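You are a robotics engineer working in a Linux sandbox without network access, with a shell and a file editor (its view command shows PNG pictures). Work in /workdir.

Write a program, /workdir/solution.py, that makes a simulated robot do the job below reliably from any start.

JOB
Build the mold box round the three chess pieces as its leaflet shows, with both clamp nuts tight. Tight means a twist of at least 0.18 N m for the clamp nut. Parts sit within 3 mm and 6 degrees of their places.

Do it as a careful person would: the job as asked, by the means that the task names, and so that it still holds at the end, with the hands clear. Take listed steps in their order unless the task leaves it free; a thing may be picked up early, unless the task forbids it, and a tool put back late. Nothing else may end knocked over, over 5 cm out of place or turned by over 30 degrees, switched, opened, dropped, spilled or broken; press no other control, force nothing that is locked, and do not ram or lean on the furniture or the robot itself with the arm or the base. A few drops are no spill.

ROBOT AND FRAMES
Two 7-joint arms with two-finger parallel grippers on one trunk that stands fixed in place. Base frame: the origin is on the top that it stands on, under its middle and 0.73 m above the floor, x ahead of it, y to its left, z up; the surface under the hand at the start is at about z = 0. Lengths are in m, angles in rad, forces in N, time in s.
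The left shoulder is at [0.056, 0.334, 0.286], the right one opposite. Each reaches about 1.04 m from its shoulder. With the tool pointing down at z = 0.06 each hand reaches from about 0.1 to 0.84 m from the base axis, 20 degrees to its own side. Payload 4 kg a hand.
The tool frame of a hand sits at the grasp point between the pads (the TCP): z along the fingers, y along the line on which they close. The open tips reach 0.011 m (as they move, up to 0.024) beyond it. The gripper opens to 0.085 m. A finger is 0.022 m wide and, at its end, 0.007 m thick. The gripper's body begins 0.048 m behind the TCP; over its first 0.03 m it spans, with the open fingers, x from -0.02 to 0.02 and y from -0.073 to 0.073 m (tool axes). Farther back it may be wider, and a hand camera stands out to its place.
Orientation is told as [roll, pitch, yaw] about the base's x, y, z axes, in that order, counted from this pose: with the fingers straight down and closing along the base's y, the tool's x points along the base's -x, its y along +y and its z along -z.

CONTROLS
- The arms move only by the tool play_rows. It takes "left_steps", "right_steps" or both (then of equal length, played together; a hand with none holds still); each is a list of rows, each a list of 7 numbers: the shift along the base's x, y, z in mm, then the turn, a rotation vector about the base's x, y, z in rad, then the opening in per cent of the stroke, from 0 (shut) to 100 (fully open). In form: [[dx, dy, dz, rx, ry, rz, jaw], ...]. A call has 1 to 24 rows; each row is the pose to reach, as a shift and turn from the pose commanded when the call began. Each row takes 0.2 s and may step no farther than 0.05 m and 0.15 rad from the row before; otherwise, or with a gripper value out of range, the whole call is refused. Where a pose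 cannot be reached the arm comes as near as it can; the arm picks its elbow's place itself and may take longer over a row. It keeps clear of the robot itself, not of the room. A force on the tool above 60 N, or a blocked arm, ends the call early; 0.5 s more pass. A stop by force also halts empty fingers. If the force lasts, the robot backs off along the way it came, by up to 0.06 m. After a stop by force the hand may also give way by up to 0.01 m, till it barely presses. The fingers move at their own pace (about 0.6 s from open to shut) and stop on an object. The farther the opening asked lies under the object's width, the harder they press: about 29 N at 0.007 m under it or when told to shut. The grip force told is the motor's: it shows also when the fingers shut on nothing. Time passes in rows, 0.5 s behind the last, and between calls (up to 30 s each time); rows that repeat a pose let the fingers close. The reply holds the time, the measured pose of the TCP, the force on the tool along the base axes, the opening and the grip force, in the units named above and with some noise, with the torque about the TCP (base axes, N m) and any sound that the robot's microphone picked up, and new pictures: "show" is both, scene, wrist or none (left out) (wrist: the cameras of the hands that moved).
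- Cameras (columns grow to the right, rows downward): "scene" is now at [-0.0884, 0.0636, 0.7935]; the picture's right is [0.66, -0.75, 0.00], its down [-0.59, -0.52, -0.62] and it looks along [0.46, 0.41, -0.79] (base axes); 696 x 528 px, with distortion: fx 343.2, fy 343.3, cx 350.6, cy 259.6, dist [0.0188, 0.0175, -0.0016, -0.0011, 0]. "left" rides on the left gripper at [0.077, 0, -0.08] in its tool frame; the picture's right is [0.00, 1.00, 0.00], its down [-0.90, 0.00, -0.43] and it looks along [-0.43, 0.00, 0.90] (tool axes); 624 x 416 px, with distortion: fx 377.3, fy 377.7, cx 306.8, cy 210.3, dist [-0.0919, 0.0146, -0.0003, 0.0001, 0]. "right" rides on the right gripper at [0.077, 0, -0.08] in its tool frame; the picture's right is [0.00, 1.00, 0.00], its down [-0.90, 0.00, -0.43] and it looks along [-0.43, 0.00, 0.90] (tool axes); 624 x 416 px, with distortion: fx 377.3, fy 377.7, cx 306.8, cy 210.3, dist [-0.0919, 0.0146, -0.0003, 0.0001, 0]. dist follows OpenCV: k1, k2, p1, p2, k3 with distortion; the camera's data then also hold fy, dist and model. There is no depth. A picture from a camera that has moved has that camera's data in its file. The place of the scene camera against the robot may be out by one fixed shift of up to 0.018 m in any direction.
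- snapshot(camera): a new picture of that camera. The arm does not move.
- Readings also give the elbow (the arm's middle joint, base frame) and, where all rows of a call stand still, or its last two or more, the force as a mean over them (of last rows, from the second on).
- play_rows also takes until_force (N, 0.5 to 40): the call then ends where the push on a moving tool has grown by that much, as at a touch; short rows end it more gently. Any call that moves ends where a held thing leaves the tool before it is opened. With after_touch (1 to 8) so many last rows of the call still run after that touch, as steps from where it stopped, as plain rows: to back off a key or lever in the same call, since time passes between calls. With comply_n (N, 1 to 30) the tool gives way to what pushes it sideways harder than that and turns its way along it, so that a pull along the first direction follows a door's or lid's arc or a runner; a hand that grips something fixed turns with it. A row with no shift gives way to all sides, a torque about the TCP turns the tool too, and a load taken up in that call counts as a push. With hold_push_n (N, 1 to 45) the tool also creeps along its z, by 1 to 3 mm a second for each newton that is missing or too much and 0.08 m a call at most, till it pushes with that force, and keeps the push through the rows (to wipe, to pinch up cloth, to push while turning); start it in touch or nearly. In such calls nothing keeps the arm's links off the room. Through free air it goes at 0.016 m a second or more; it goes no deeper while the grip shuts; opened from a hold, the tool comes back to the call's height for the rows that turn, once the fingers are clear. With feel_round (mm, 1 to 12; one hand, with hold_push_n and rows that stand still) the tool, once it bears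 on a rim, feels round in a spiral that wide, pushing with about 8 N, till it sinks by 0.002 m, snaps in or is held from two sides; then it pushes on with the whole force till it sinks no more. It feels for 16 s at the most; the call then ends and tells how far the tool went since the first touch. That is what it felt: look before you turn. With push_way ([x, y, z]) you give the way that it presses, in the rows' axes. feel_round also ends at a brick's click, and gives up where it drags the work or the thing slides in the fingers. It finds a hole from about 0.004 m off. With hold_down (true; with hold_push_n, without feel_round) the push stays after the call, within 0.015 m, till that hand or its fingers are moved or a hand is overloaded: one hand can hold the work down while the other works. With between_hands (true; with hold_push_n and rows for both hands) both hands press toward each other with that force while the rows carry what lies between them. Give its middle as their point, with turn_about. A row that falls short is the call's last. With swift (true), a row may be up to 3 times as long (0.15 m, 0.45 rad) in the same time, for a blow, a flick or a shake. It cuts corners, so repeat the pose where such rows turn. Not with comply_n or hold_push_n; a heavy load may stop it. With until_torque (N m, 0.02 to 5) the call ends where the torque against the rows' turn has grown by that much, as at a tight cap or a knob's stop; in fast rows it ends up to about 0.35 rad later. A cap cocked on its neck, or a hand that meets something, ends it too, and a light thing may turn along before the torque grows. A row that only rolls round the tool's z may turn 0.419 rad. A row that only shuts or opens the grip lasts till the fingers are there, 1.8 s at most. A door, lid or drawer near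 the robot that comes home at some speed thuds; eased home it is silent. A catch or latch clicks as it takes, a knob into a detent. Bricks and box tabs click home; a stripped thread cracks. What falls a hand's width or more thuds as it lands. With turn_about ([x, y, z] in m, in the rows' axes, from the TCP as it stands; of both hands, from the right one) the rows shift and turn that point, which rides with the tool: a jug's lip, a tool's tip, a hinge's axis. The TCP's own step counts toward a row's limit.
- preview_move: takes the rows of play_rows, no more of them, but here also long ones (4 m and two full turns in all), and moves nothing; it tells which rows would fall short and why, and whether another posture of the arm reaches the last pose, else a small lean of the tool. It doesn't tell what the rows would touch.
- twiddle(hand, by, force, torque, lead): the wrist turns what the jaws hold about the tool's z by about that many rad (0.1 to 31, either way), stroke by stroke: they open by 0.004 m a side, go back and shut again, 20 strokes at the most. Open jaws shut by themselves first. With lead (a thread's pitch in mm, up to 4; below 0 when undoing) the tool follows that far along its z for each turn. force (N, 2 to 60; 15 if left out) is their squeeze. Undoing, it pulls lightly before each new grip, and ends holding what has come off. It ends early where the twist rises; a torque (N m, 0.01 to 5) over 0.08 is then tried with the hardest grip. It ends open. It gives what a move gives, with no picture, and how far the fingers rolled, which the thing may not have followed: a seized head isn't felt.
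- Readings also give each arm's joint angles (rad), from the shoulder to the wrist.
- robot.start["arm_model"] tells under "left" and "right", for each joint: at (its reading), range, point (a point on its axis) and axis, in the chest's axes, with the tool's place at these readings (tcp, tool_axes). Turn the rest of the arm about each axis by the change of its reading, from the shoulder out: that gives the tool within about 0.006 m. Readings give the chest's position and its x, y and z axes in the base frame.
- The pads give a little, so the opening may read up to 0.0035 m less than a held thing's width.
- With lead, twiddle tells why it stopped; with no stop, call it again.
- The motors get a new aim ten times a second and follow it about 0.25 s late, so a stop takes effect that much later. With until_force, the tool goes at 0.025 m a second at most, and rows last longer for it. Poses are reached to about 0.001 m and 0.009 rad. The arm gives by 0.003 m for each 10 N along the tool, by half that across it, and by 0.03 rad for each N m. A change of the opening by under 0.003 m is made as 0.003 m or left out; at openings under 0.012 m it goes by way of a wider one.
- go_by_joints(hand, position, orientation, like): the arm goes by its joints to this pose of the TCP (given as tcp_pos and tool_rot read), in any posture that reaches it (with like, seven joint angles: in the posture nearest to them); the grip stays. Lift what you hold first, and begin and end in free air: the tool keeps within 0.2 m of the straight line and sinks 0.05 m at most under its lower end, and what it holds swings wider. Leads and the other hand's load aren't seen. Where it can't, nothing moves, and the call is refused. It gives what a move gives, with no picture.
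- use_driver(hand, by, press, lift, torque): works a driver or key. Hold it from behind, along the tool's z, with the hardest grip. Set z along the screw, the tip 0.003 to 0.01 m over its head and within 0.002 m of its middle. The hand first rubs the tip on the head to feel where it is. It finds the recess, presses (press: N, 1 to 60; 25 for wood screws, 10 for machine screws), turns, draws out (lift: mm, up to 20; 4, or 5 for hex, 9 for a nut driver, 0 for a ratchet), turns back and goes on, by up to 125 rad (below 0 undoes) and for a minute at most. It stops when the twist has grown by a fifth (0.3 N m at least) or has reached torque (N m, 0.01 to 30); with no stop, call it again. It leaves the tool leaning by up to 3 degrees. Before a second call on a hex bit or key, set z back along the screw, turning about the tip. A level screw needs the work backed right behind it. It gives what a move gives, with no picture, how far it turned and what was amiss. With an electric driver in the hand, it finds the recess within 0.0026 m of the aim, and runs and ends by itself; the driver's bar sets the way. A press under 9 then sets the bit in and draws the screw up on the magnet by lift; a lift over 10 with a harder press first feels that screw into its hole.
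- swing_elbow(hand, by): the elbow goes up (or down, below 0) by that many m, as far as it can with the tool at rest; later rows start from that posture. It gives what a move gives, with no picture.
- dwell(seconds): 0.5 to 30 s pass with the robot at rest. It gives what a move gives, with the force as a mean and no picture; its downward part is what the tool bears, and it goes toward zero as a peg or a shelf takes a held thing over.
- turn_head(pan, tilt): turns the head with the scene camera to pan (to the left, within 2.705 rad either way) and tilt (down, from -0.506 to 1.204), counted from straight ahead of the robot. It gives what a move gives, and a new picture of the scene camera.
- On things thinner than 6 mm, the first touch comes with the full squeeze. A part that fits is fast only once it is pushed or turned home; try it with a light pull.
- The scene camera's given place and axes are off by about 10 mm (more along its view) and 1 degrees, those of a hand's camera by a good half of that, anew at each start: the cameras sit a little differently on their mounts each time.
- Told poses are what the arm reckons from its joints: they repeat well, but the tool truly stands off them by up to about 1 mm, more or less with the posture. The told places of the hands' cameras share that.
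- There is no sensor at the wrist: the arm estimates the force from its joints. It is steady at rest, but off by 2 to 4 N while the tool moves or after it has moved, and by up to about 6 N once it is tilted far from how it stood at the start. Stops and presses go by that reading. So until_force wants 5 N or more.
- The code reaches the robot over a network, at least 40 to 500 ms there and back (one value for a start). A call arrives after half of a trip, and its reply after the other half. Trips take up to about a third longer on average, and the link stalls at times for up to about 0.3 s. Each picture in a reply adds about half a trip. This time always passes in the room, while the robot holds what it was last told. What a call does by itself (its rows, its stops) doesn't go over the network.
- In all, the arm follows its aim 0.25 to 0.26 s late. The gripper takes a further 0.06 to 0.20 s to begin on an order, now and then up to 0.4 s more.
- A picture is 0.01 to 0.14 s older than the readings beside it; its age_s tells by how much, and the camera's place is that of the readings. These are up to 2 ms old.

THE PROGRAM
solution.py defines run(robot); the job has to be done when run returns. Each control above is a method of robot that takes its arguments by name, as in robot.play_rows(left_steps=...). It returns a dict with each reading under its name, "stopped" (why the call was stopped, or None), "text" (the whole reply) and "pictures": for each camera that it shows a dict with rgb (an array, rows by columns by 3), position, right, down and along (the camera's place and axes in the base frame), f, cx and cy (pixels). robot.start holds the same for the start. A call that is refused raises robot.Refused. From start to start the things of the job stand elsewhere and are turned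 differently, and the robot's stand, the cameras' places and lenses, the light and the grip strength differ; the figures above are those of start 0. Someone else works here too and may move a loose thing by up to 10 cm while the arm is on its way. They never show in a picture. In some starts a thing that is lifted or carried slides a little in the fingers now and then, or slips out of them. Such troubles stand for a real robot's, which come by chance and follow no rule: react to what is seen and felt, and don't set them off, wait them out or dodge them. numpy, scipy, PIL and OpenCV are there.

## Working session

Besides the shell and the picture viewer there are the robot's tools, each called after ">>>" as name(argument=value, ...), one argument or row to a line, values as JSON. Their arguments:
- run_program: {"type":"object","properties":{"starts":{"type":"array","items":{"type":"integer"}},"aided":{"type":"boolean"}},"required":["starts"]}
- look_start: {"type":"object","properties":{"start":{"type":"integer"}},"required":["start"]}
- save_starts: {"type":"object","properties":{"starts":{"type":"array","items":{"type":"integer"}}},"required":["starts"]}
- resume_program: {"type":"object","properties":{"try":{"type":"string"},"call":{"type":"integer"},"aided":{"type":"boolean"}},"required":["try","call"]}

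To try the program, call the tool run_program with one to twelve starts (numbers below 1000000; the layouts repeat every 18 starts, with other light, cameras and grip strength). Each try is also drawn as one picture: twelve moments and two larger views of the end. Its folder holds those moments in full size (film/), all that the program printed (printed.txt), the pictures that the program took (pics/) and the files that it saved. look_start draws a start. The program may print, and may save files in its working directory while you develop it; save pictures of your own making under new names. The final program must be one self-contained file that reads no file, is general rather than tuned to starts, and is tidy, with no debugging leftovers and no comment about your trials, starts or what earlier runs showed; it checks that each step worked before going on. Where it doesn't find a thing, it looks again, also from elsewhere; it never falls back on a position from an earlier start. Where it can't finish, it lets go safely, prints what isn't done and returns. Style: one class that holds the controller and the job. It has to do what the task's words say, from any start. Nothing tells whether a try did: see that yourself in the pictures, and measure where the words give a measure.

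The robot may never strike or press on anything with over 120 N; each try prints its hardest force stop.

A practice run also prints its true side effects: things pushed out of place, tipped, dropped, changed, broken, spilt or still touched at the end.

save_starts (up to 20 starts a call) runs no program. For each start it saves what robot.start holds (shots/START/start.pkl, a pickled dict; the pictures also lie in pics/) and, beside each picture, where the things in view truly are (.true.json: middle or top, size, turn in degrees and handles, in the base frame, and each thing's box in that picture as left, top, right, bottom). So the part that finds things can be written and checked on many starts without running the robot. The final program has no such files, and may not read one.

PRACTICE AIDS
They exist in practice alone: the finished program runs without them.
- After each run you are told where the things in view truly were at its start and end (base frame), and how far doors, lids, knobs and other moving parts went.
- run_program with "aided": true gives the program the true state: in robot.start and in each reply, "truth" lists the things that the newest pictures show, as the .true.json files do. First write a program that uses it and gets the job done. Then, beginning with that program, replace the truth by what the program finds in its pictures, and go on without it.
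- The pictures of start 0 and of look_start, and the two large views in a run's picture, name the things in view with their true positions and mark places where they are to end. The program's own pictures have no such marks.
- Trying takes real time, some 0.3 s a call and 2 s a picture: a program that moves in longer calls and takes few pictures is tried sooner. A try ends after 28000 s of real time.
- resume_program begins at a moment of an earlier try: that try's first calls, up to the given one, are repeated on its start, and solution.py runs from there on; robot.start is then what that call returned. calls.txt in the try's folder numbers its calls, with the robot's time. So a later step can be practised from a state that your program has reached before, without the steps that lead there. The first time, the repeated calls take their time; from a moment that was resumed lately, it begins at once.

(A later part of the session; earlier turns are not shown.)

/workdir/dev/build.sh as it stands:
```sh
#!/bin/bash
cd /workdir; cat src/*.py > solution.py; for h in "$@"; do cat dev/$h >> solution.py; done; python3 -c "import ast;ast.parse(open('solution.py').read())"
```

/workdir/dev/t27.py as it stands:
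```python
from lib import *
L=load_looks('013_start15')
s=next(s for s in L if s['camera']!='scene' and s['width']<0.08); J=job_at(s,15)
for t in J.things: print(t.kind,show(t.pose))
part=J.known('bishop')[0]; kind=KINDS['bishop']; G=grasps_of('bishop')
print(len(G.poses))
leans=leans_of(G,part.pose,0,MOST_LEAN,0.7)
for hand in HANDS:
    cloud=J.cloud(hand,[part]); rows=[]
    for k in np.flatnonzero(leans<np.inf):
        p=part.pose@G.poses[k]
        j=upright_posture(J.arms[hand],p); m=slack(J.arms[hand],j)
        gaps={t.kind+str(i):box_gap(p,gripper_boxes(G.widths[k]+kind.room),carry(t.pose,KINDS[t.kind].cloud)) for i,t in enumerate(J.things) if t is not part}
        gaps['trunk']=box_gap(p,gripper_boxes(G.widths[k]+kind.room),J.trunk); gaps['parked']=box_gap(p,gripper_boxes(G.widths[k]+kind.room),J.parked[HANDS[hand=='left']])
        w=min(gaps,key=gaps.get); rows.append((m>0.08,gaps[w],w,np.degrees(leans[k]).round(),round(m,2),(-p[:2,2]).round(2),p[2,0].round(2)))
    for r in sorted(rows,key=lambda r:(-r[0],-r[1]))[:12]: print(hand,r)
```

View /workdir/runs/013_start15/film.png

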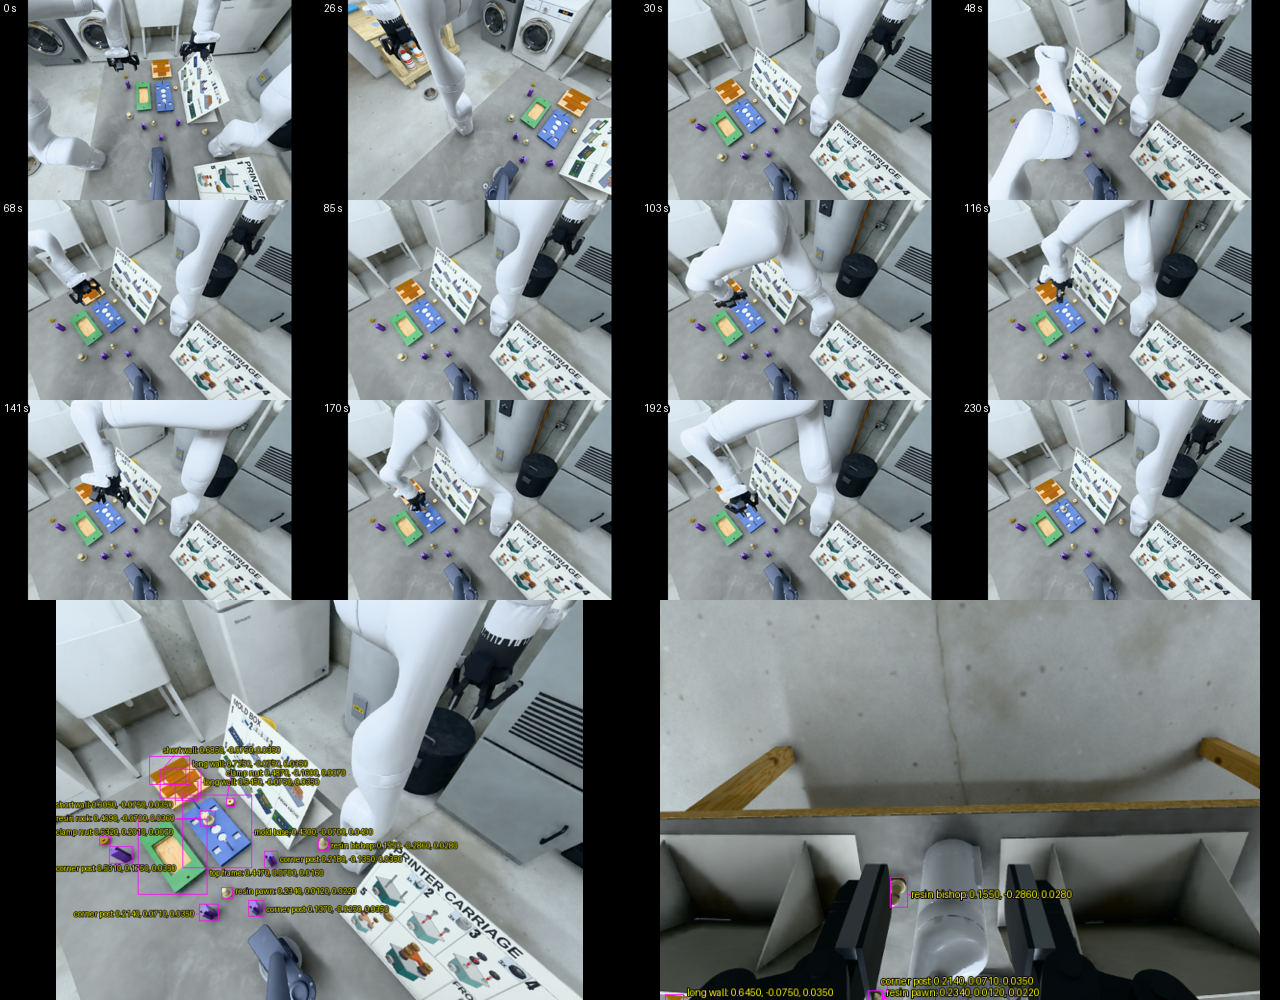

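```bash
cd /workdir/dev && sed -i 's/(-r\[0\],-r\[1\])/(not r[0],-r[1])/' t27.py && python3 t27.py | tail -24; python3 - <<'E'
import json,glob
for f in sorted(glob.glob('/workdir/shots/15/pics/*scene.true.json')):
    for t in json.load(open(f)) if isinstance(json.load(open(f)),list) else json.load(open(f))['things']:
        if 'leaf' in t['name'] or 'bishop' in t['name']: print(t)
E
```

```text
left (np.True_, np.float64(-0.005238306471593755), 'leaflet1', np.float64(60.0), np.float64(0.35), array([0.  , 0.87]), np.float64(0.87))
left (np.True_, np.float64(-0.005492708255199239), 'leaflet1', np.float64(60.0), np.float64(0.36), array([0.  , 0.87]), np.float64(0.87))
left (np.True_, np.float64(-0.0064508457923245326), 'leaflet1', np.float64(50.0), np.float64(0.42), array([0.  , 0.77]), np.float64(0.77))
left (np.True_, np.float64(-0.006866953892903026), 'leaflet1', np.float64(50.0), np.float64(0.43), array([-0.2 ,  0.74]), np.float64(0.77))
left (np.True_, np.float64(-0.007380983632285218), 'trunk', np.float64(40.0), np.float64(0.46), array([-0.32,  0.56]), np.float64(0.64))
left (np.True_, np.float64(-0.007380983632285225), 'trunk', np.float64(40.0), np.float64(0.61), array([-0.32,  0.56]), np.float64(-0.64))
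left (np.True_, np.float64(-0.007905433255641418), 'leaflet1', np.float64(50.0), np.float64(0.44), array([0.  , 0.77]), np.float64(0.77))
left (np.True_, np.float64(-0.00828815017504506), 'leaflet1', np.float64(40.0), np.float64(0.54), array([0.  , 0.64]), np.float64(0.64))
left (np.True_, np.float64(-0.00828815017504506), 'leaflet1', np.float64(40.0), np.float64(0.15), array([0.  , 0.64]), np.float64(-0.64))
left (np.True_, np.float64(-0.008394870617800546), 'leaflet1', np.float64(40.0), np.float64(0.54), array([-0.17,  0.62]), np.float64(0.64))
left (np.True_, np.float64(-0.009058537132311435), 'leaflet1', np.float64(40.0), np.float64(0.57), array([-0.17,  0.62]), np.float64(0.64))
left (np.True_, np.float64(-0.009058537132311435), 'leaflet1', np.float64(40.0), np.float64(0.11), array([-0.17,  0.62]), np.float64(-0.64))
right (np.True_, np.float64(-0.0064508457923245326), 'leaflet1', np.float64(50.0), np.float64(0.23), array([0.  , 0.77]), np.float64(-0.77))
right (np.True_, np.float64(-0.006866953892903026), 'leaflet1', np.float64(50.0), np.float64(0.14), array([-0.2 ,  0.74]), np.float64(-0.77))
right (np.True_, np.float64(-0.007905433255641418), 'leaflet1', np.float64(50.0), np.float64(0.21), array([0.  , 0.77]), np.float64(-0.77))
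right (np.True_, np.float64(-0.00828815017504506), 'leaflet1', np.float64(40.0), np.float64(0.11), array([0.  , 0.64]), np.float64(-0.64))
right (np.True_, np.float64(-0.009140900635797353), 'leaflet1', np.float64(50.0), np.float64(0.14), array([-0.2 ,  0.74]), np.float64(-0.77))
right (np.True_, np.float64(-0.009332760314559305), 'leaflet1', np.float64(50.0), np.float64(0.17), array([-0.2 ,  0.74]), np.float64(-0.77))
right (np.True_, np.float64(-0.011950845792324565), 'leaflet1', np.float64(50.0), np.float64(0.21), array([0.  , 0.77]), np.float64(-0.77))
right (np.True_, np.float64(-0.013756879164336658), 'leaflet1', np.float64(40.0), np.float64(0.08), array([0.  , 0.64]), np.float64(-0.64))
right (np.True_, np.float64(-0.013788150175045092), 'leaflet1', np.float64(40.0), np.float64(0.08), array([0.  , 0.64]), np.float64(-0.64))
right (np.True_, np.float64(-0.015183028825773031), 'leaflet1', np.float64(50.0), np.float64(0.27), array([0.2 , 0.74]), np.float64(-0.77))
right (np.True_, np.float64(-0.015622851604687387), 'trunk', np.float64(60.0), np.float64(0.09), array([-0.61,  0.61]), np.float64(0.87))
right (np.True_, np.float64(-0.01623135792285324), 'leaflet1', np.float64(40.0), np.float64(0.16), array([0.17, 0.62]), np.float64(-0.64))
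{'name': 'resin bishop', 'centre': [0.155, -0.286, 0.028], 'size': [0.031, 0.031, 0.055], 'yaw': -101.0, 'tilt': 0, 'foot_top_z': [0.0, 0.055], 'box': [458, 340, 475, 356]}
{'name': 'leaflet', 'centre': [0.424, -0.295, 0.133], 'size': [0.42, 0.193, 0.265], 'yaw': 179.0, 'tilt': 0, 'foot_top_z': [0.0, 0.265], 'box': [395, 120, 533, 327]}
```

```bash
cd /workdir && for r in runs/012* runs/013* runs/014*; do echo $r; grep "   leaflet" $r/printed.txt | cut -c1-170; done; ls dev; grep -l leaflet dev/t*.py
```

```text
runs/012_start0
[ 38 t130 c10]    leaflet [480. 388.   0.] [  0.   0. -84.] False err [-20.  -22.9  -0.5] yaw 4 tilt 0
[ 38 t130 c10]    leaflet [ 468. -236.    0.] [  0.   0. -88.] False err [ -31.6 -653.6   -0.5] yaw 0 tilt 0
[ 72 t234 c20]    leaflet [501.1 416.2   1.3] [ -1.2   0.6 -87.4] False err [ 4.3 -1.6 -1.3] yaw 1 tilt 0
[ 72 t234 c20]    leaflet [ 482.2 -235.4    0. ] [ -1.3  -1.4 -90.4] False err [ -14.3 -654.1   -2.8] yaw -2 tilt 0
runs/012_start6
[ 38 t115 c9]    leaflet [504.  88.   0.] [  0.   0. -84.] False err [ 8.   0.1 -0.5] yaw 3 tilt 0
[ 38 t115 c9]    leaflet [ 492. -512.    0.] [  0.   0. -92.] False err [  -3.6 -613.4   -0.5] yaw -5 tilt 0
[ 58 t166 c17]    leaflet [496.9  92.    0.2] [ -1.9   0.1 -87.2] False err [ 5.5 -1.3 -3.4] yaw -0 tilt 0
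[ 58 t166 c17]    leaflet [ 495.  -543.7    0. ] [ -0.2  -0.3 -86.7] False err [  -0.2 -635.6   -0.8] yaw 0 tilt 0
runs/013_start1
[ 38 t130 c10 w118]    leaflet [480. 412.   0.] [  0.   0. -88.] False err [-11.6 -39.6  -0.5] yaw 2 tilt 0
[ 38 t130 c10 w118]    leaflet [ 468. -236.    0.] [  0.   0. -88.] False err [ -23.6 -687.6   -0.5] yaw 2 tilt 0
[ 65 t213 c19 w199]    leaflet [491.3 432.6   1.2] [ -0.   -0.  -89.6] False err [ -0.2 -21.6   0.7] yaw 0 tilt 0
[ 65 t213 c19 w199]    leaflet [ 468. -236.    0.] [  0.   0. -88.] False err [ -23.6 -687.6   -0.5] yaw 2 tilt 0
runs/013_start15
[ 38 t117 c8 w113]    leaflet [ 396. -188.    0.] [  0.   0. 180.] False err [-28.   10.5  -0.5] yaw 1 tilt 0
[ 50 t142 c14 w142]    leaflet [ 389.1 -198.8    1. ] [  0.    0.3 179.3] False err [-36.8  -0.2   0.5] yaw 0 tilt 0
runs/013_start2
[ 38 t118 c10 w113]    leaflet [468.  88.   0.] [  0.   0. -84.] False err [-13.   -5.9  -0.5] yaw 2 tilt 0
[ 38 t118 c10 w113]    leaflet [ 468. -524.    0.] [  0.   0. -92.] False err [ -12.6 -631.4   -0.5] yaw -6 tilt 0
[ 97 t272 c26 w272]    leaflet [481.3  97.5   1.4] [  1.2  -0.1 -86. ] False 
[ 97 t272 c26 w272]    leaflet [ 484.2 -530.9    3.4] [ -1.    0.  -89.8] False 
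runs/013_start3
[ 38 t111 c10 w106]    leaflet [456. 484.   0.] [  0.   0. -88.] False err [  9.4 -14.6  -0.5] yaw 1 tilt 0
[ 38 t111 c10 w106]    leaflet [ 432. -188.    0.] [  0.   0. -92.] False err [ -14.6 -693.4   -0.5] yaw -3 tilt 0
[ 67 t198 c20 w192]    leaflet [449.4 501.3   0.2] [ -0.1   0.6 -89. ] False 
[ 67 t198 c20 w192]    leaflet [ 434.2 -185.8    0. ] [ -1.3  -1.5 -90.4] False 
runs/013_start4
[ 39 t118 c10 w115]    leaflet [420. -80.   0.] [  0.   0. -92.] False err [ -28.6 -759.4   -0.5] yaw -3 tilt 0
[ 39 t118 c10 w115]    leaflet [432. 640.   0.] [  0.   0. -84.] False err [-17.  -25.9  -0.5] yaw 5 tilt 0
[107 t292 c28 w291]    leaflet [430.5 -83.3   1.2] [ -2.4  -0.8 -90. ] False err [ -12.5 -757.7   -3.4] yaw -1 tilt 0
[107 t292 c28 w291]    leaflet [451.2 663.7   2.2] [  0.5   0.1 -89.8] False err [  1.4 -12.2   2.6] yaw -1 tilt 0
runs/013_start5
[ 41 t124 c10 w116]    leaflet [456.  52.   0.] [  0.   0. -84.] False err [-30.   -0.9  -0.5] yaw 10 tilt 0
[ 41 t124 c10 w116]    leaflet [ 480. -608.    0.] [  0.   0. -88.] False err [  -5.6 -667.6   -0.5] yaw 6 tilt 0
[ 57 t160 c17 w157]    leaflet [456.  52.   0.] [  0.   0. -84.] False 
[ 57 t160 c17 w157]    leaflet [ 483.4 -634.9    0. ] [ -1.2  -1.2 -90.1] False 
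runs/014_start10
[ 39 t114 c9 w82]    leaflet [480. -44.   0.] [  0.   0. -88.] False err [-14.6  -2.6  -0.5] yaw 1 tilt 0
[ 39 t114 c9 w82]    leaflet [ 456. -596.    0.] [  0.   0. -92.] False err [ -38.6 -561.4   -0.5] yaw -3 tilt 0
[ 56 t154 c18 w126]    leaflet [496.9 -39.5   1.6] [ -0.1   0.5 -88.7] False err [ 2.5 -0.6  0.9] yaw 0 tilt 0
[ 56 t154 c18 w126]    leaflet [ 485.3 -634.9    0. ] [ -0.2  -0.1 -89.8] False err [  -8.8 -596.2   -0.8] yaw -1 tilt 0
runs/014_start11
[ 39 t126 c9 w91]    leaflet [480.   4.   0.] [  0.   0. -92.] False err [-19.6  13.6  -0.5] yaw 0 tilt 0
[ 39 t126 c9 w91]    leaflet [ 480. -596.    0.] [  0.   0. -88.] False err [ -19.6 -579.6   -0.5] yaw 4 tilt 0
[ 56 t167 c17 w137]    leaflet [502.4  -7.4   0.3] [ -0.5  -1.7 -92.5] False 
[ 56 t167 c17 w137]    leaflet [ 483.9 -604.2    0. ] [ -0.    0.  -89.9] False 
runs/014_start12
[ 38 t119 c9 w83]    leaflet [468.  52.   0.] [  0.   0. -88.] False err [-27.6  16.4  -0.5] yaw 2 tilt 0
[ 38 t119 c9 w83]    leaflet [ 456. -572.    0.] [   0.    0. -100.] False err [ -41.  -627.8   -0.5] yaw -10 tilt 0
[ 57 t163 c17 w129]    leaflet [468.  52.   0.] [  0.   0. -88.] False 
[ 57 t163 c17 w129]    leaflet [ 456. -572.    0.] [   0.    0. -100.] False 
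runs/014_start13
[ 37 t110 c9 w82]    leaflet [432. 316.   0.] [  0.   0. -92.] False 
[ 37 t110 c9 w82]    leaflet [ 420. -284.    0.] [  0.   0. -92.] False 
[ 57 t171 c17 w133]    leaflet [442.6 320.9   1.9] [  0.2   1.  -92.7] False err [ 1.4 -8.8  1.7] yaw 0 tilt 0
[ 57 t171 c17 w133]    leaflet [ 420. -284.    0.] [  0.   0. -92.] False err [ -20.6 -610.4   -0.5] yaw 1 tilt 0
runs/014_start14
[ 39 t107 c9 w81]    leaflet [504.  40.   0.] [  0.   0. -92.] False err [ 1.4 -5.4 -0.5] yaw 0 tilt 0
[ 39 t107 c9 w81]    leaflet [ 480. -596.    0.] [  0.   0. -96.] False err [ -23.  -648.1   -0.5] yaw -4 tilt 0
[105 t261 c26 w201]    leaflet [503.9  44.5   1. ] [ -0.8  -0.  -91.4] False 
[105 t261 c26 w201]    leaflet [ 484.7 -633.4    2.6] [ -3.    0.4 -89.7] False 
runs/014_start7
[ 38 t110 c9 w80]    leaflet [480.  -8.   0.] [  0.   0. -88.] False err [-16.6  -6.6  -0.5] yaw 0 tilt 0
[ 38 t110 c9 w80]    leaflet [ 468. -608.    0.] [  0.   0. -88.] False err [ -28.6 -606.6   -0.5] yaw 0 tilt 0
[105 t270 c26 w205]    leaflet [497.5  -2.2   1.2] [  2.9   0.1 -87.7] False 
[105 t270 c26 w205]    leaflet [ 483.6 -629.4    4. ] [ -1.5   0.  -89.5] False 
runs/014_start8
[ 39 t113 c9 w82]    leaflet [480.  64.   0.] [   0.    0. -100.] False err [-24.   -3.8  -0.5] yaw -12 tilt 0
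[ 39 t113 c9 w82]    leaflet [ 468. -608.    0.] [  0.   0. -96.] False err [ -35.  -669.1   -0.5] yaw -8 tilt 0
[ 97 t244 c24 w188]    leaflet [480.  64.   0.] [   0.    0. -100.] False 
[ 97 t244 c24 w188]    leaflet [ 482.2 -630.8    3.5] [ -1.9  -0.4 -90.1] False 
runs/014_start9
ba.pkl
ba.py
basefit.pkl
build.sh
colours.py
drops.py
fall.py
fitbase.py
fitparts.py
fitrack.py
hook.py
keep.py
lay.py
lib.py
lib0.py
nut1.py
rectpieces.py
resume.py
sheet.py
stat.py
t1.py
t10.py
t11.py
t12.py
t13.py
t14.py
t15.py
t16.py
t17.py
t18.py
t19.py
t2.py
t20.py
t21.py
t22.py
t23.py
t24.py
t25.py
t26.py
t27.py
t3.py
t4.py
t5.py
t6.py
t7.py
t8.py
t9.py
vis0.py
dev/t10.py
dev/t14.py
dev/t20.py
dev/t3.py
dev/t4.py
```

```bash
cd /workdir && dev/build.sh hook.py && tail -5 solution.py
```

```text
        _S.job = MoldBoxBuilder(_Robot(robot))
    try: _S.job.run()
    except Exception: _tb.print_exc(file=__import__("sys").stdout)
    _log("end")
    print(("." * 99 + "\n") * 0 + " " * 2500 + "end")
```

>>> run_program(
  starts=[33,19,31,16,17,27,21,23,24,20],
  aided=true,
)

```text
start 33: the program ran to its end; ended at 928 s after 362 calls; force stops 0; side effects: none; picture: runs/017_start33/film.png
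truly, at the start (base frame, m): mold base middle [0.43, -0.07, 0.049], turned -180.0 degrees; resin rook middle [0.296, 0.16, 0.025], turned -38.0 degrees; resin bishop middle [0.155, -0.286, 0.028], turned -101.0 degrees; resin pawn middle [0.234, 0.012, 0.022], turned -138.0 degrees; corner post middle [0.531, 0.175, 0.035], turned -96.0 degrees; corner post middle [0.137, -0.025, 0.035], turned 81.0 degrees; corner post middle [0.214, 0.071, 0.035], turned 89.0 degrees; corner post middle [0.218, -0.135, 0.035], turned 86.0 degrees; long wall middle [0.725, -0.075, 0.035], turned -90.0 degrees; long wall middle [0.645, -0.075, 0.035], turned -90.0 degrees; short wall middle [0.685, -0.075, 0.035], turned -90.0 degrees; short wall middle [0.605, -0.075, 0.035], turned -90.0 degrees; top frame middle [0.447, 0.07, 0.016], turned -179.0 degrees; clamp nut middle [0.632, 0.201, 0.007], turned -87.0 degrees; clamp nut middle [0.487, -0.16, 0.007], turned -112.0 degrees; leaflet middle [0.424, -0.295, 0.133], turned 179.0 degrees
truly, at the end (base frame, m): mold base middle [0.431, -0.07, 0.049], turned 180.0 degrees; resin rook middle [0.47, -0.07, 0.036], turned -39.0 degrees; resin bishop middle [0.429, -0.07, 0.039], turned 3.0 degrees; corner post middle [0.363, -0.034, 0.043], turned -90.0 degrees; corner post middle [0.499, -0.034, 0.043], turned 179.0 degrees; corner post middle [0.499, -0.106, 0.043], turned 90.0 degrees; short wall middle [0.499, -0.071, 0.047], turned -91.0 degrees; top frame middle [0.431, -0.07, 0.082], turned 180.0 degrees; clamp nut middle [0.632, 0.201, 0.007], turned -87.0 degrees; clamp nut middle [0.533, -0.07, 0.094], turned -125.0 degrees
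                                                                                                                                                                                                                                                                                                                                                                                                                                                                                                                                                                                                                                                                                                                                                                                                                                                                                                                                                                                                                                                                                                                                                                                                                                                                                                                                                                                                                                                                                                                                                                                                                                                                                                                                                                                                                                                                                                                                                                                                                                                                                                                                                                                                                                                                                                                                                                                                                                                                                                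                                                                                                end

start 19: the program ran to its end; ended at 11217 s after 3566 calls; force stops 2, the hardest at 60 N; side effects: mold box leaflet on the floor; picture: runs/017_start19/film.png
truly, at the start (base frame, m): mold base middle [0.37, 0.43, 0.049], turned -90.0 degrees; resin rook middle [0.275, 0.191, 0.025], turned -145.0 degrees; resin bishop middle [0.268, 0.287, 0.028], turned 178.0 degrees; resin pawn middle [0.582, 0.168, 0.022], turned 27.0 degrees; corner post middle [0.101, 0.225, 0.035], turned 89.0 degrees; corner post middle [0.22, 0.238, 0.035], turned -94.0 degrees; corner post middle [0.411, 0.182, 0.035], turned 76.0 degrees; corner post middle [0.454, 0.501, 0.035], turned -99.0 degrees; long wall middle [0.375, 0.725, 0.035], turned 0.0 degrees; long wall middle [0.375, 0.645, 0.035], turned 0.0 degrees; short wall middle [0.375, 0.685, 0.035], turned 0.0 degrees; short wall middle [0.375, 0.605, 0.035], turned 0.0 degrees; top frame middle [0.232, 0.446, 0.016], turned -90.0 degrees; clamp nut middle [0.146, 0.541, 0.007], turned -25.0 degrees; clamp nut middle [0.144, 0.358, 0.007], turned -180.0 degrees; small thumb nut middle [0.321, -0.202, 0.084], turned -90.0 degrees
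truly, at the end (base frame, m): mold base middle [0.37, 0.43, 0.049], turned -90.0 degrees; resin rook middle [0.275, 0.191, 0.025], turned -145.0 degrees; resin bishop middle [0.268, 0.287, 0.028], turned 178.0 degrees; resin pawn middle [0.582, 0.168, 0.022], turned 27.0 degrees; corner post middle [0.101, 0.225, 0.035], turned 89.0 degrees; corner post middle [0.22, 0.238, 0.035], turned -94.0 degrees; corner post middle [0.411, 0.182, 0.035], turned 76.0 degrees; corner post middle [0.446, 0.495, 0.035], turned -104.0 degrees; top frame middle [0.232, 0.446, 0.016], turned -90.0 degrees; clamp nut middle [0.144, 0.358, 0.007], turned -180.0 degrees; white insert carton middle [0.005, -0.715, 0.01], turned 4.0 degrees; brown flat box left front ear middle [0.171, -0.688, 0.002], turned to -0.0 degrees (shut 90.0, open 0.0)
truly, parts that move: brown flat box left front ear turns from 90 (shut) to 0 (open) degrees: -0 at the start, -0 to -0 on the way, -0 at the end
                                                                                                                                                                                                                                                                                                                                                                                                                                                                                                                                                                                                                                                                                                                                                                                                                                                                                                                                                                                                                                                                                                                                                                                                                                                                                                                                                                                                                                                                   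                                                                                                                                                                                                                                                                                                                                                                                                                                                                                                                                                                                                                                                                                                                                                                                                                                                                                                                                                                                                                                                                                                                             end

start 31: the program ran to its end; ended at 1014 s after 521 calls; force stops 0; side effects: none; picture: runs/017_start31/film.png
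truly, at the start (base frame, m): mold base middle [0.317, 0.357, 0.049], turned -83.0 degrees; resin rook middle [0.279, 0.147, 0.025], turned 0.0 degrees; resin bishop middle [0.216, 0.122, 0.028], turned -22.0 degrees; resin pawn middle [0.227, 0.062, 0.022], turned -154.0 degrees; corner post middle [0.092, 0.434, 0.035], turned -74.0 degrees; corner post middle [0.127, 0.131, 0.035], turned -110.0 degrees; corner post middle [0.342, 0.16, 0.035], turned -158.0 degrees; corner post middle [0.045, 0.243, 0.035], turned -178.0 degrees; long wall middle [0.325, 0.675, 0.035], turned 0.0 degrees; long wall middle [0.325, 0.595, 0.035], turned 0.0 degrees; short wall middle [0.325, 0.635, 0.035], turned 0.0 degrees; short wall middle [0.325, 0.555, 0.035], turned 0.0 degrees; top frame middle [0.18, 0.38, 0.016], turned -90.0 degrees; clamp nut middle [0.183, 0.57, 0.007], turned 106.0 degrees; clamp nut middle [0.174, 0.707, 0.007], turned 125.0 degrees; cracked grey wheel middle [0.21, -0.13, 0.005], turned -90.0 degrees
truly, at the end (base frame, m): mold base middle [0.314, 0.353, 0.049], turned -83.0 degrees; resin rook middle [0.309, 0.392, 0.036], turned -22.0 degrees; corner post middle [0.34, 0.425, 0.043], turned -173.0 degrees; corner post middle [0.358, 0.29, 0.043], turned 97.0 degrees; corner post middle [0.045, 0.243, 0.035], turned -178.0 degrees; short wall middle [0.325, 0.555, 0.035], turned 0.0 degrees; top frame middle [0.18, 0.38, 0.016], turned -90.0 degrees; small thumb nut middle [0.228, -0.28, 0.084], turned -90.0 degrees; cracked grey wheel middle [0.21, -0.13, 0.005], turned -90.0 degrees; black wheel middle [0.229, -0.28, 0.059], turned -90.0 degrees; small thumb nut middle [0.271, -0.252, 0.084], turned -90.0 degrees; back plate middle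 [0.25, -0.28, 0.07], turned -90.0 degrees; black wheel middle [0.272, -0.252, 0.059], turned -90.0 degrees; print head middle [0.239, -0.28, 0.044], turned -90.0 degrees; small thumb nut middle [0.271, -0.308, 0.084], turned -90.0 degrees; black wheel middle [0.271, -0.308, 0.059], turned -90.0 degrees
truly, parts that move: brown flat box left front ear turns from 90 (shut) to 0 (open) degrees: -0 at the start, -0 to -0 on the way, -0 at the end
                                                                                                                                                                                                                                                                                                                                                                                                                                                                                                                                                                                                                                                                                                                                                                                                                                                                                                                                                                                                                                                                                                                                                                                                                                                                                                                                                                                                                                                                                                                                                                                                                                                                                                                                                                                                                                                                                                                                                                                                                           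                                                                                                                                                                                                                                                                                                                                                                                                                                                                                                                                                                     end

start 16: the program ran to its end; ended at 2994 s after 1403 calls; force stops 0; side effects: none; picture: runs/017_start16/film.png
truly, at the start (base frame, m): mold base middle [0.361, 0.462, 0.049], turned -88.0 degrees; resin rook middle [0.314, 0.272, 0.025], turned 145.0 degrees; resin bishop middle [0.545, 0.209, 0.028], turned -83.0 degrees; resin pawn middle [0.453, 0.414, 0.022], turned -161.0 degrees; corner post middle [0.47, 0.2, 0.035], turned -69.0 degrees; corner post middle [0.165, 0.316, 0.035], turned -5.0 degrees; corner post middle [0.192, 0.194, 0.035], turned 87.0 degrees; corner post middle [0.451, 0.352, 0.035], turned 77.0 degrees; long wall middle [0.375, 0.775, 0.035], turned 0.0 degrees; long wall middle [0.375, 0.695, 0.035], turned 0.0 degrees; short wall middle [0.375, 0.735, 0.035], turned 0.0 degrees; short wall middle [0.375, 0.655, 0.035], turned 0.0 degrees; top frame middle [0.23, 0.48, 0.016], turned -90.0 degrees; clamp nut middle [0.501, 0.757, 0.007], turned -139.0 degrees; clamp nut middle [0.174, 0.719, 0.007], turned 12.0 degrees; small thumb nut middle [0.321, -0.152, 0.084], turned -90.0 degrees
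truly, at the end (base frame, m): mold base middle [0.36, 0.439, 0.049], turned -87.0 degrees; resin rook middle [0.358, 0.477, 0.036], turned -40.0 degrees; resin bishop middle [0.36, 0.437, 0.039], turned -36.0 degrees; resin pawn middle [0.362, 0.4, 0.033], turned -143.0 degrees; corner post middle [0.4, 0.372, 0.043], turned 92.0 degrees; corner post middle [0.328, 0.369, 0.043], turned 3.0 degrees; corner post middle [0.321, 0.505, 0.043], turned -87.0 degrees; long wall middle [0.325, 0.437, 0.047], turned -87.0 degrees; long wall middle [0.397, 0.44, 0.047], turned -87.0 degrees; short wall middle [0.363, 0.371, 0.047], turned 3.0 degrees; top frame middle [0.36, 0.439, 0.082], turned -88.0 degrees; clamp nut middle [0.365, 0.337, 0.093], turned -35.0 degrees; clamp nut middle [0.355, 0.541, 0.093], turned -53.0 degrees; small thumb nut middle [0.278, -0.18, 0.084], turned -90.0 degrees; black wheel middle [0.279, -0.18, 0.059], turned -90.0 degrees; small thumb nut middle [0.321, -0.152, 0.084], turned -90.0 degrees
truly, parts that move: brown flat box inner wall turns from 90 (shut) to 0 (open) degrees: -0 at the start, -0 to -0 on the way, -0 at the end; brown flat box right front ear turns from 90 (shut) to 0 (open) degrees: -0 at the start, -0 to -0 on the way, -0 at the end; brown flat box right side turns from 90 (shut) to 0 (open) degrees: 0 at the start, 0 to 0 on the way, 0 at the end; brown flat box front wall turns from 90 (shut) to 0 (open) degrees: -0 at the start, -0 to -0 on the way, -0 at the end; brown flat box wall top turns from 90 (shut) to 0 (open) degrees: -0 at the start, -0 to -0 on the way, -0 at the end; brown flat box left front ear turns from 90 (shut) to 0 (open) degrees: -0 at the start, -0 to -0 on the way, -0 at the end; brown flat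 box left side turns from 90 (shut) to 0 (open) degrees: 0 at the start, 0 to 0 on the way, 0 at the end
                                                                                                                                                                                                                                                                                                                                                                                                                                                                                                                                                                                                                                                                                                                                                                                                                                                                                                                                                                                                                                                                                                                                                                                                                                                                                                                                                                                                                                                                                                                                                                                                                                                                                                                                                                                                                                                                                                                                                                                                                                                                                                                                                                                                                                                                                                                                                                                       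                                                                                                                                                                                                         end

start 17: the program ran to its end; ended at 946 s after 333 calls; force stops 0; side effects: none; picture: runs/017_start17/film.png
truly, at the start (base frame, m): mold base middle [0.387, 0.096, 0.049], turned -85.0 degrees; resin rook middle [0.636, -0.073, 0.025], turned -149.0 degrees; resin bishop middle [0.386, -0.108, 0.028], turned -60.0 degrees; resin pawn middle [0.238, -0.059, 0.022], turned 149.0 degrees; corner post middle [0.448, -0.145, 0.035], turned -175.0 degrees; corner post middle [0.316, -0.116, 0.035], turned 77.0 degrees; corner post middle [0.107, -0.025, 0.035], turned 144.0 degrees; corner post middle [0.596, -0.205, 0.035], turned 50.0 degrees; long wall middle [0.375, 0.425, 0.035], turned 0.0 degrees; long wall middle [0.375, 0.345, 0.035], turned 0.0 degrees; short wall middle [0.375, 0.385, 0.035], turned 0.0 degrees; short wall middle [0.375, 0.305, 0.035], turned 0.0 degrees; top frame middle [0.24, 0.11, 0.016], turned -90.0 degrees; clamp nut middle [0.078, 0.121, 0.007], turned -84.0 degrees; clamp nut middle [0.202, 0.437, 0.007], turned -3.0 degrees; leaflet middle [0.596, 0.192, 0.133], turned -92.0 degrees
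truly, at the end (base frame, m): mold base middle [0.387, 0.094, 0.049], turned -84.0 degrees; resin rook middle [0.384, 0.133, 0.036], turned -113.0 degrees; resin bishop middle [0.387, 0.092, 0.039], turned -115.0 degrees; resin pawn middle [0.391, 0.055, 0.033], turned 139.0 degrees; corner post middle [0.357, 0.023, 0.043], turned 5.0 degrees; corner post middle [0.416, 0.165, 0.043], turned -174.0 degrees; corner post middle [0.345, 0.158, 0.043], turned -84.0 degrees; corner post middle [0.429, 0.03, 0.043], turned 95.0 degrees; long wall middle [0.423, 0.098, 0.047], turned -85.0 degrees; long wall middle [0.351, 0.09, 0.047], turned -85.0 degrees; short wall middle [0.381, 0.162, 0.047], turned 6.0 degrees; top frame middle [0.387, 0.093, 0.082], turned -85.0 degrees; clamp nut middle [0.396, -0.008, 0.094], turned -117.0 degrees; clamp nut middle [0.202, 0.437, 0.007], turned -3.0 degrees; small thumb nut middle [0.278, -0.53, 0.084], turned -90.0 degrees; small thumb nut middle [0.321, -0.558, 0.084], turned -90.0 degrees
                                                                                                                                                                                                                                                                                                                                                                                                                                                                                                                                                                                                                                                                                                                                                                                                                                                                                                                                                                                                                                                                                                                                                                                                                                                                                                                                                                                                      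                                                                                                                                                                                                                                                                                                                                                                                                                                                                                                                                                                                                                                                                                                                                                                                                                                                                                                                                                                                                                                                                                                                                                                                          end

start 27: the program ran to its end; ended at 990 s after 400 calls; force stops 0; side effects: none; picture: runs/017_start27/film.png
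truly, at the start (base frame, m): mold base middle [0.358, 0.035, 0.049], turned -84.0 degrees; resin rook middle [0.46, -0.304, 0.025], turned 4.0 degrees; resin bishop middle [0.393, -0.304, 0.028], turned -145.0 degrees; resin pawn middle [0.144, -0.258, 0.022], turned -151.0 degrees; corner post middle [0.456, 0.0, 0.035], turned -162.0 degrees; corner post middle [0.454, -0.114, 0.035], turned 26.0 degrees; corner post middle [0.099, -0.005, 0.035], turned -63.0 degrees; corner post middle [0.278, -0.186, 0.035], turned -22.0 degrees; long wall middle [0.375, 0.325, 0.035], turned 0.0 degrees; long wall middle [0.375, 0.245, 0.035], turned 0.0 degrees; short wall middle [0.375, 0.285, 0.035], turned 0.0 degrees; short wall middle [0.375, 0.205, 0.035], turned 0.0 degrees; top frame middle [0.23, 0.03, 0.016], turned -90.0 degrees; clamp nut middle [0.326, 0.378, 0.007], turned 133.0 degrees; clamp nut middle [0.236, 0.178, 0.007], turned 16.0 degrees; leaflet middle [0.596, 0.028, 0.133], turned -92.0 degrees
truly, at the end (base frame, m): mold base middle [0.359, 0.035, 0.049], turned -84.0 degrees; resin rook middle [0.356, 0.074, 0.036], turned 85.0 degrees; resin bishop middle [0.36, 0.033, 0.039], turned -79.0 degrees; resin pawn middle [0.363, -0.004, 0.033], turned -52.0 degrees; corner post middle [0.388, 0.107, 0.043], turned -174.0 degrees; corner post middle [0.331, -0.036, 0.043], turned 5.0 degrees; corner post middle [0.317, 0.099, 0.043], turned -84.0 degrees; corner post middle [0.403, -0.029, 0.043], turned 95.0 degrees; long wall middle [0.324, 0.032, 0.047], turned -84.0 degrees; long wall middle [0.396, 0.038, 0.047], turned -84.0 degrees; short wall middle [0.353, 0.103, 0.047], turned 6.0 degrees; top frame middle [0.36, 0.035, 0.082], turned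 -84.0 degrees; clamp nut middle [0.326, 0.378, 0.007], turned 133.0 degrees; clamp nut middle [0.349, 0.136, 0.094], turned -13.0 degrees; small thumb nut middle [0.278, -0.63, 0.084], turned -90.0 degrees; black wheel middle [0.278, -0.63, 0.059], turned -90.0 degrees
                                                                                                                                                                                                                                                                                                                                                                                                                                                                                                                                                                                                                                                                                                                                                                                                                                                                                                                                                                                                                                                                                                                                                                                                                                                                                                                                                                                                                                                                                                                                                                                                                                                                                                                                                                                                                                                                                                                                                                                                                                                                                                                                                                                                                 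                                                                                                                                                                                                                                                                                                                                                                               end

start 21: the program ran to its end; ended at 873 s after 348 calls; force stops 0; side effects: none; picture: runs/017_start21/film.png
truly, at the start (base frame, m): mold base middle [0.32, 0.48, 0.049], turned -90.0 degrees; resin rook middle [0.391, 0.312, 0.025], turned -74.0 degrees; resin bishop middle [0.304, 0.273, 0.028], turned 173.0 degrees; resin pawn middle [0.413, 0.442, 0.022], turned 102.0 degrees; corner post middle [0.149, 0.317, 0.035], turned 170.0 degrees; corner post middle [0.216, 0.278, 0.035], turned -18.0 degrees; corner post middle [0.379, 0.2, 0.035], turned 121.0 degrees; corner post middle [0.209, 0.21, 0.035], turned -155.0 degrees; long wall middle [0.325, 0.775, 0.035], turned 0.0 degrees; long wall middle [0.325, 0.695, 0.035], turned 0.0 degrees; short wall middle [0.325, 0.735, 0.035], turned 0.0 degrees; short wall middle [0.325, 0.655, 0.035], turned 0.0 degrees; top frame middle [0.18, 0.48, 0.016], turned -90.0 degrees; clamp nut middle [0.075, 0.684, 0.007], turned -97.0 degrees; clamp nut middle [0.126, 0.689, 0.007], turned -17.0 degrees; small thumb nut middle [0.271, -0.152, 0.084], turned -90.0 degrees
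truly, at the end (base frame, m): mold base middle [0.32, 0.48, 0.049], turned -90.0 degrees; resin rook middle [0.32, 0.519, 0.036], turned -44.0 degrees; resin bishop middle [0.32, 0.478, 0.039], turned -125.0 degrees; resin pawn middle [0.32, 0.44, 0.033], turned 117.0 degrees; corner post middle [0.284, 0.548, 0.043], turned -89.0 degrees; corner post middle [0.357, 0.397, 0.042], turned 90.0 degrees; corner post middle [0.356, 0.547, 0.043], turned -180.0 degrees; corner post middle [0.285, 0.397, 0.042], turned 1.0 degrees; long wall middle [0.285, 0.479, 0.047], turned -90.0 degrees; long wall middle [0.357, 0.479, 0.047], turned -90.0 degrees; short wall middle [0.321, 0.547, 0.047], turned 0.0 degrees; short wall middle [0.321, 0.397, 0.044], turned 0.0 degrees; top frame middle [0.319, 0.479, 0.091], turned -89.0 degrees; clamp nut middle [0.075, 0.684, 0.007], turned -97.0 degrees; clamp nut middle [0.126, 0.689, 0.007], turned -17.0 degrees; brown flat box left front ear middle [0.121, -0.638, 0.002], turned to -0.0 degrees (shut 90.0, open 0.0)
truly, parts that move: brown flat box left front ear turns from 90 (shut) to 0 (open) degrees: -0 at the start, -0 to -0 on the way, -0 at the end; brown flat box inner wall turns from 90 (shut) to 0 (open) degrees: -0 at the start, -0 to -0 on the way, -0 at the end; brown flat box wall top turns from 90 (shut) to 0 (open) degrees: -0 at the start, -0 to -0 on the way, -0 at the end; brown flat box right front ear turns from 90 (shut) to 0 (open) degrees: -0 at the start, -0 to -0 on the way, -0 at the end; brown flat box front wall turns from 90 (shut) to 0 (open) degrees: -0 at the start, -0 to -0 on the way, -0 at the end
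                                                                                                                                                                                                                                                                                                                                                                                                                                                                                                                                                                                                                                                                                                                                                                                                                                                                                                                                                                                                                                                                                                                                                                                                                                                                                                                                                                                                                                                                                                                                                                                                                                                                                                                                                                                                                                                                                                                                                                                                                                                                                                                                                                                                                                                                                                                                                                                                                                                                                                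                                                                                                end

start 23: the program ran to its end; ended at 1062 s after 366 calls; force stops 0; side effects: none; picture: runs/017_start23/film.png
truly, at the start (base frame, m): mold base middle [0.373, 0.052, 0.049], turned -105.0 degrees; resin rook middle [0.437, -0.29, 0.025], turned 94.0 degrees; resin bishop middle [0.359, -0.188, 0.028], turned -122.0 degrees; resin pawn middle [0.232, -0.243, 0.022], turned -52.0 degrees; corner post middle [0.279, -0.209, 0.035], turned -24.0 degrees; corner post middle [0.259, -0.105, 0.035], turned 97.0 degrees; corner post middle [0.49, -0.201, 0.035], turned -134.0 degrees; corner post middle [0.251, -0.147, 0.035], turned 60.0 degrees; long wall middle [0.375, 0.325, 0.035], turned 0.0 degrees; long wall middle [0.375, 0.245, 0.035], turned 0.0 degrees; short wall middle [0.375, 0.285, 0.035], turned 0.0 degrees; short wall middle [0.375, 0.205, 0.035], turned 0.0 degrees; top frame middle [0.184, 0.054, 0.016], turned -97.0 degrees; clamp nut middle [0.213, 0.243, 0.007], turned 29.0 degrees; clamp nut middle [0.185, 0.326, 0.007], turned 1.0 degrees; leaflet middle [0.582, 0.063, 0.133], turned -94.0 degrees
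truly, at the end (base frame, m): mold base middle [0.371, 0.051, 0.049], turned -105.0 degrees; resin rook middle [0.382, 0.089, 0.036], turned 93.0 degrees; resin bishop middle [0.371, 0.05, 0.039], turned -77.0 degrees; resin pawn middle [0.362, 0.013, 0.033], turned -8.0 degrees; corner post middle [0.319, -0.005, 0.043], turned -15.0 degrees; corner post middle [0.354, 0.126, 0.043], turned -105.0 degrees; corner post middle [0.424, 0.107, 0.043], turned 165.0 degrees; long wall middle [0.337, 0.06, 0.047], turned -105.0 degrees; long wall middle [0.406, 0.041, 0.047], turned -105.0 degrees; short wall middle [0.389, 0.117, 0.047], turned -15.0 degrees; top frame middle [0.371, 0.052, 0.082], turned -105.0 degrees; clamp nut middle [0.345, -0.048, 0.094], turned -30.0 degrees; clamp nut middle [0.185, 0.326, 0.007], turned 1.0 degrees; small thumb nut middle [0.278, -0.63, 0.084], turned -90.0 degrees; black wheel middle [0.278, -0.63, 0.059], turned -90.0 degrees; small thumb nut middle [0.321, -0.602, 0.084], turned -90.0 degrees
                                                                                                                                                                                                                                                                                                                                                                                                                                                                                                                                                                                                                                                                                                                                                                                                                                                                                                                                                                                                                                                                                                                                                                                                                                                                                                                                                                                                  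                                                                                                                                                                                                                                                                                                                                                                                                                                                                                                                                                                                                                                                                                                                                                                                                                                                                                                                                                                                                                                                                                                                                                                                              end

start 24: the program ran to its end; ended at 1061 s after 360 calls; force stops 0; side effects: none; picture: runs/017_start24/film.png
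truly, at the start (base frame, m): mold base middle [0.357, 0.089, 0.049], turned -89.0 degrees; resin rook middle [0.429, -0.234, 0.025], turned 100.0 degrees; resin bishop middle [0.356, -0.09, 0.028], turned 82.0 degrees; resin pawn middle [0.214, -0.032, 0.022], turned -136.0 degrees; corner post middle [0.272, -0.063, 0.035], turned 61.0 degrees; corner post middle [0.242, -0.129, 0.035], turned -116.0 degrees; corner post middle [0.449, 0.264, 0.035], turned -106.0 degrees; corner post middle [0.33, -0.148, 0.035], turned 115.0 degrees; long wall middle [0.375, 0.425, 0.035], turned 0.0 degrees; long wall middle [0.375, 0.345, 0.035], turned 0.0 degrees; short wall middle [0.375, 0.385, 0.035], turned 0.0 degrees; short wall middle [0.375, 0.305, 0.035], turned 0.0 degrees; top frame middle [0.225, 0.13, 0.016], turned -93.0 degrees; clamp nut middle [0.124, 0.238, 0.007], turned -155.0 degrees; leaflet middle [0.592, 0.098, 0.133], turned -87.0 degrees
truly, at the end (base frame, m): mold base middle [0.357, 0.088, 0.049], turned -88.0 degrees; resin rook middle [0.356, 0.127, 0.036], turned 56.0 degrees; resin bishop middle [0.357, 0.087, 0.039], turned 114.0 degrees; resin pawn middle [0.359, 0.05, 0.033], turned -150.0 degrees; corner post middle [0.323, 0.02, 0.043], turned 1.0 degrees; corner post middle [0.392, 0.158, 0.043], turned -178.0 degrees; corner post middle [0.32, 0.156, 0.043], turned -88.0 degrees; corner post middle [0.395, 0.022, 0.043], turned 91.0 degrees; long wall middle [0.394, 0.09, 0.047], turned -88.0 degrees; long wall middle [0.322, 0.087, 0.047], turned -89.0 degrees; short wall middle [0.359, 0.02, 0.047], turned 2.0 degrees; short wall middle [0.356, 0.157, 0.047], turned 1.0 degrees; top frame middle [0.358, 0.088, 0.082], turned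 -88.0 degrees; clamp nut middle [0.36, -0.013, 0.094], turned -119.0 degrees; clamp nut middle [0.354, 0.19, 0.094], turned -133.0 degrees; small thumb nut middle [0.278, -0.53, 0.084], turned -90.0 degrees
truly, parts that move: brown flat box left lid wing turns from 90 (shut) to 0 (open) degrees: 0 at the start, 0 to 0 on the way, 0 at the end; brown flat box lid turns from 90 (shut) to 0 (open) degrees: 0 at the start, 0 to 0 on the way, 0 at the end; brown flat box left side turns from 90 (shut) to 0 (open) degrees: 0 at the start, 0 to 0 on the way, 0 at the end; brown flat box left back ear turns from 90 (shut) to 0 (open) degrees: 0 at the start, 0 to 0 on the way, 0 at the end
                                                                                                                                                                                                                                                                                                                                                                                                                                                                                                                                                                                                                                                                                                                                                                                                                                                                                                                                                                                                                                                                                                                                                                                                                                                                                                                                                                                                                                                                                                                                                                                                                                                                                                                                                                       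                                                                                                                                                                                                                                                                                                                                                                                                                                                                                                                                                                                                                                                                                                                                                                                                                         end

start 20: the program ran to its end; ended at 1423 s after 555 calls; force stops 0; side effects: none; picture: runs/017_start20/film.png
truly, at the start (base frame, m): mold base middle [0.386, 0.056, 0.049], turned -85.0 degrees; resin rook middle [0.113, -0.13, 0.025], turned -29.0 degrees; resin bishop middle [0.081, 0.051, 0.028], turned -127.0 degrees; resin pawn middle [0.208, -0.18, 0.022], turned 164.0 degrees; corner post middle [0.414, -0.15, 0.035], turned -19.0 degrees; corner post middle [0.273, -0.048, 0.035], turned 110.0 degrees; corner post middle [0.139, 0.163, 0.035], turned 120.0 degrees; corner post middle [0.592, -0.174, 0.035], turned -37.0 degrees; long wall middle [0.375, 0.425, 0.035], turned 0.0 degrees; long wall middle [0.375, 0.345, 0.035], turned 0.0 degrees; short wall middle [0.375, 0.385, 0.035], turned 0.0 degrees; short wall middle [0.375, 0.305, 0.035], turned 0.0 degrees; top frame middle [0.23, 0.13, 0.016], turned -90.0 degrees; clamp nut middle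 [0.212, 0.29, 0.007], turned -159.0 degrees; clamp nut middle [0.361, 0.221, 0.007], turned -129.0 degrees; leaflet middle [0.577, 0.105, 0.133], turned -86.0 degrees
truly, at the end (base frame, m): mold base middle [0.386, 0.056, 0.049], turned -85.0 degrees; resin rook middle [0.383, 0.095, 0.036], turned 8.0 degrees; resin bishop middle [0.386, 0.053, 0.039], turned 133.0 degrees; resin pawn middle [0.39, 0.017, 0.033], turned -177.0 degrees; corner post middle [0.429, -0.009, 0.043], turned 95.0 degrees; corner post middle [0.356, -0.016, 0.043], turned 5.0 degrees; corner post middle [0.344, 0.12, 0.043], turned -85.0 degrees; corner post middle [0.416, 0.127, 0.043], turned -175.0 degrees; long wall middle [0.423, 0.058, 0.047], turned -85.0 degrees; long wall middle [0.389, 0.243, 0.011], turned -8.0 degrees; short wall middle [0.392, -0.013, 0.047], turned 5.0 degrees; short wall middle [0.379, 0.123, 0.047], turned 6.0 degrees; top frame middle [0.23, 0.13, 0.016], turned -90.0 degrees; clamp nut middle [0.212, 0.29, 0.007], turned -159.0 degrees; clamp nut middle [0.356, 0.216, 0.007], turned -130.0 degrees; small thumb nut middle [0.279, -0.53, 0.084], turned -90.0 degrees
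                                                                                                                                                                                                                                                                                                                                                                                                                                                                                                                                                                                                                                                                                                                                                                                                                                                                                                                                                                                                                                                                                                                                                                                                                                                                                                                                                                                                                                                                                                                                                                                                                                                                                                                                                                                                                                                                                                                                                                                                                                                                                                                                                                                                                                                                                                                                                                                                                                                                                                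                                                                                                end
```

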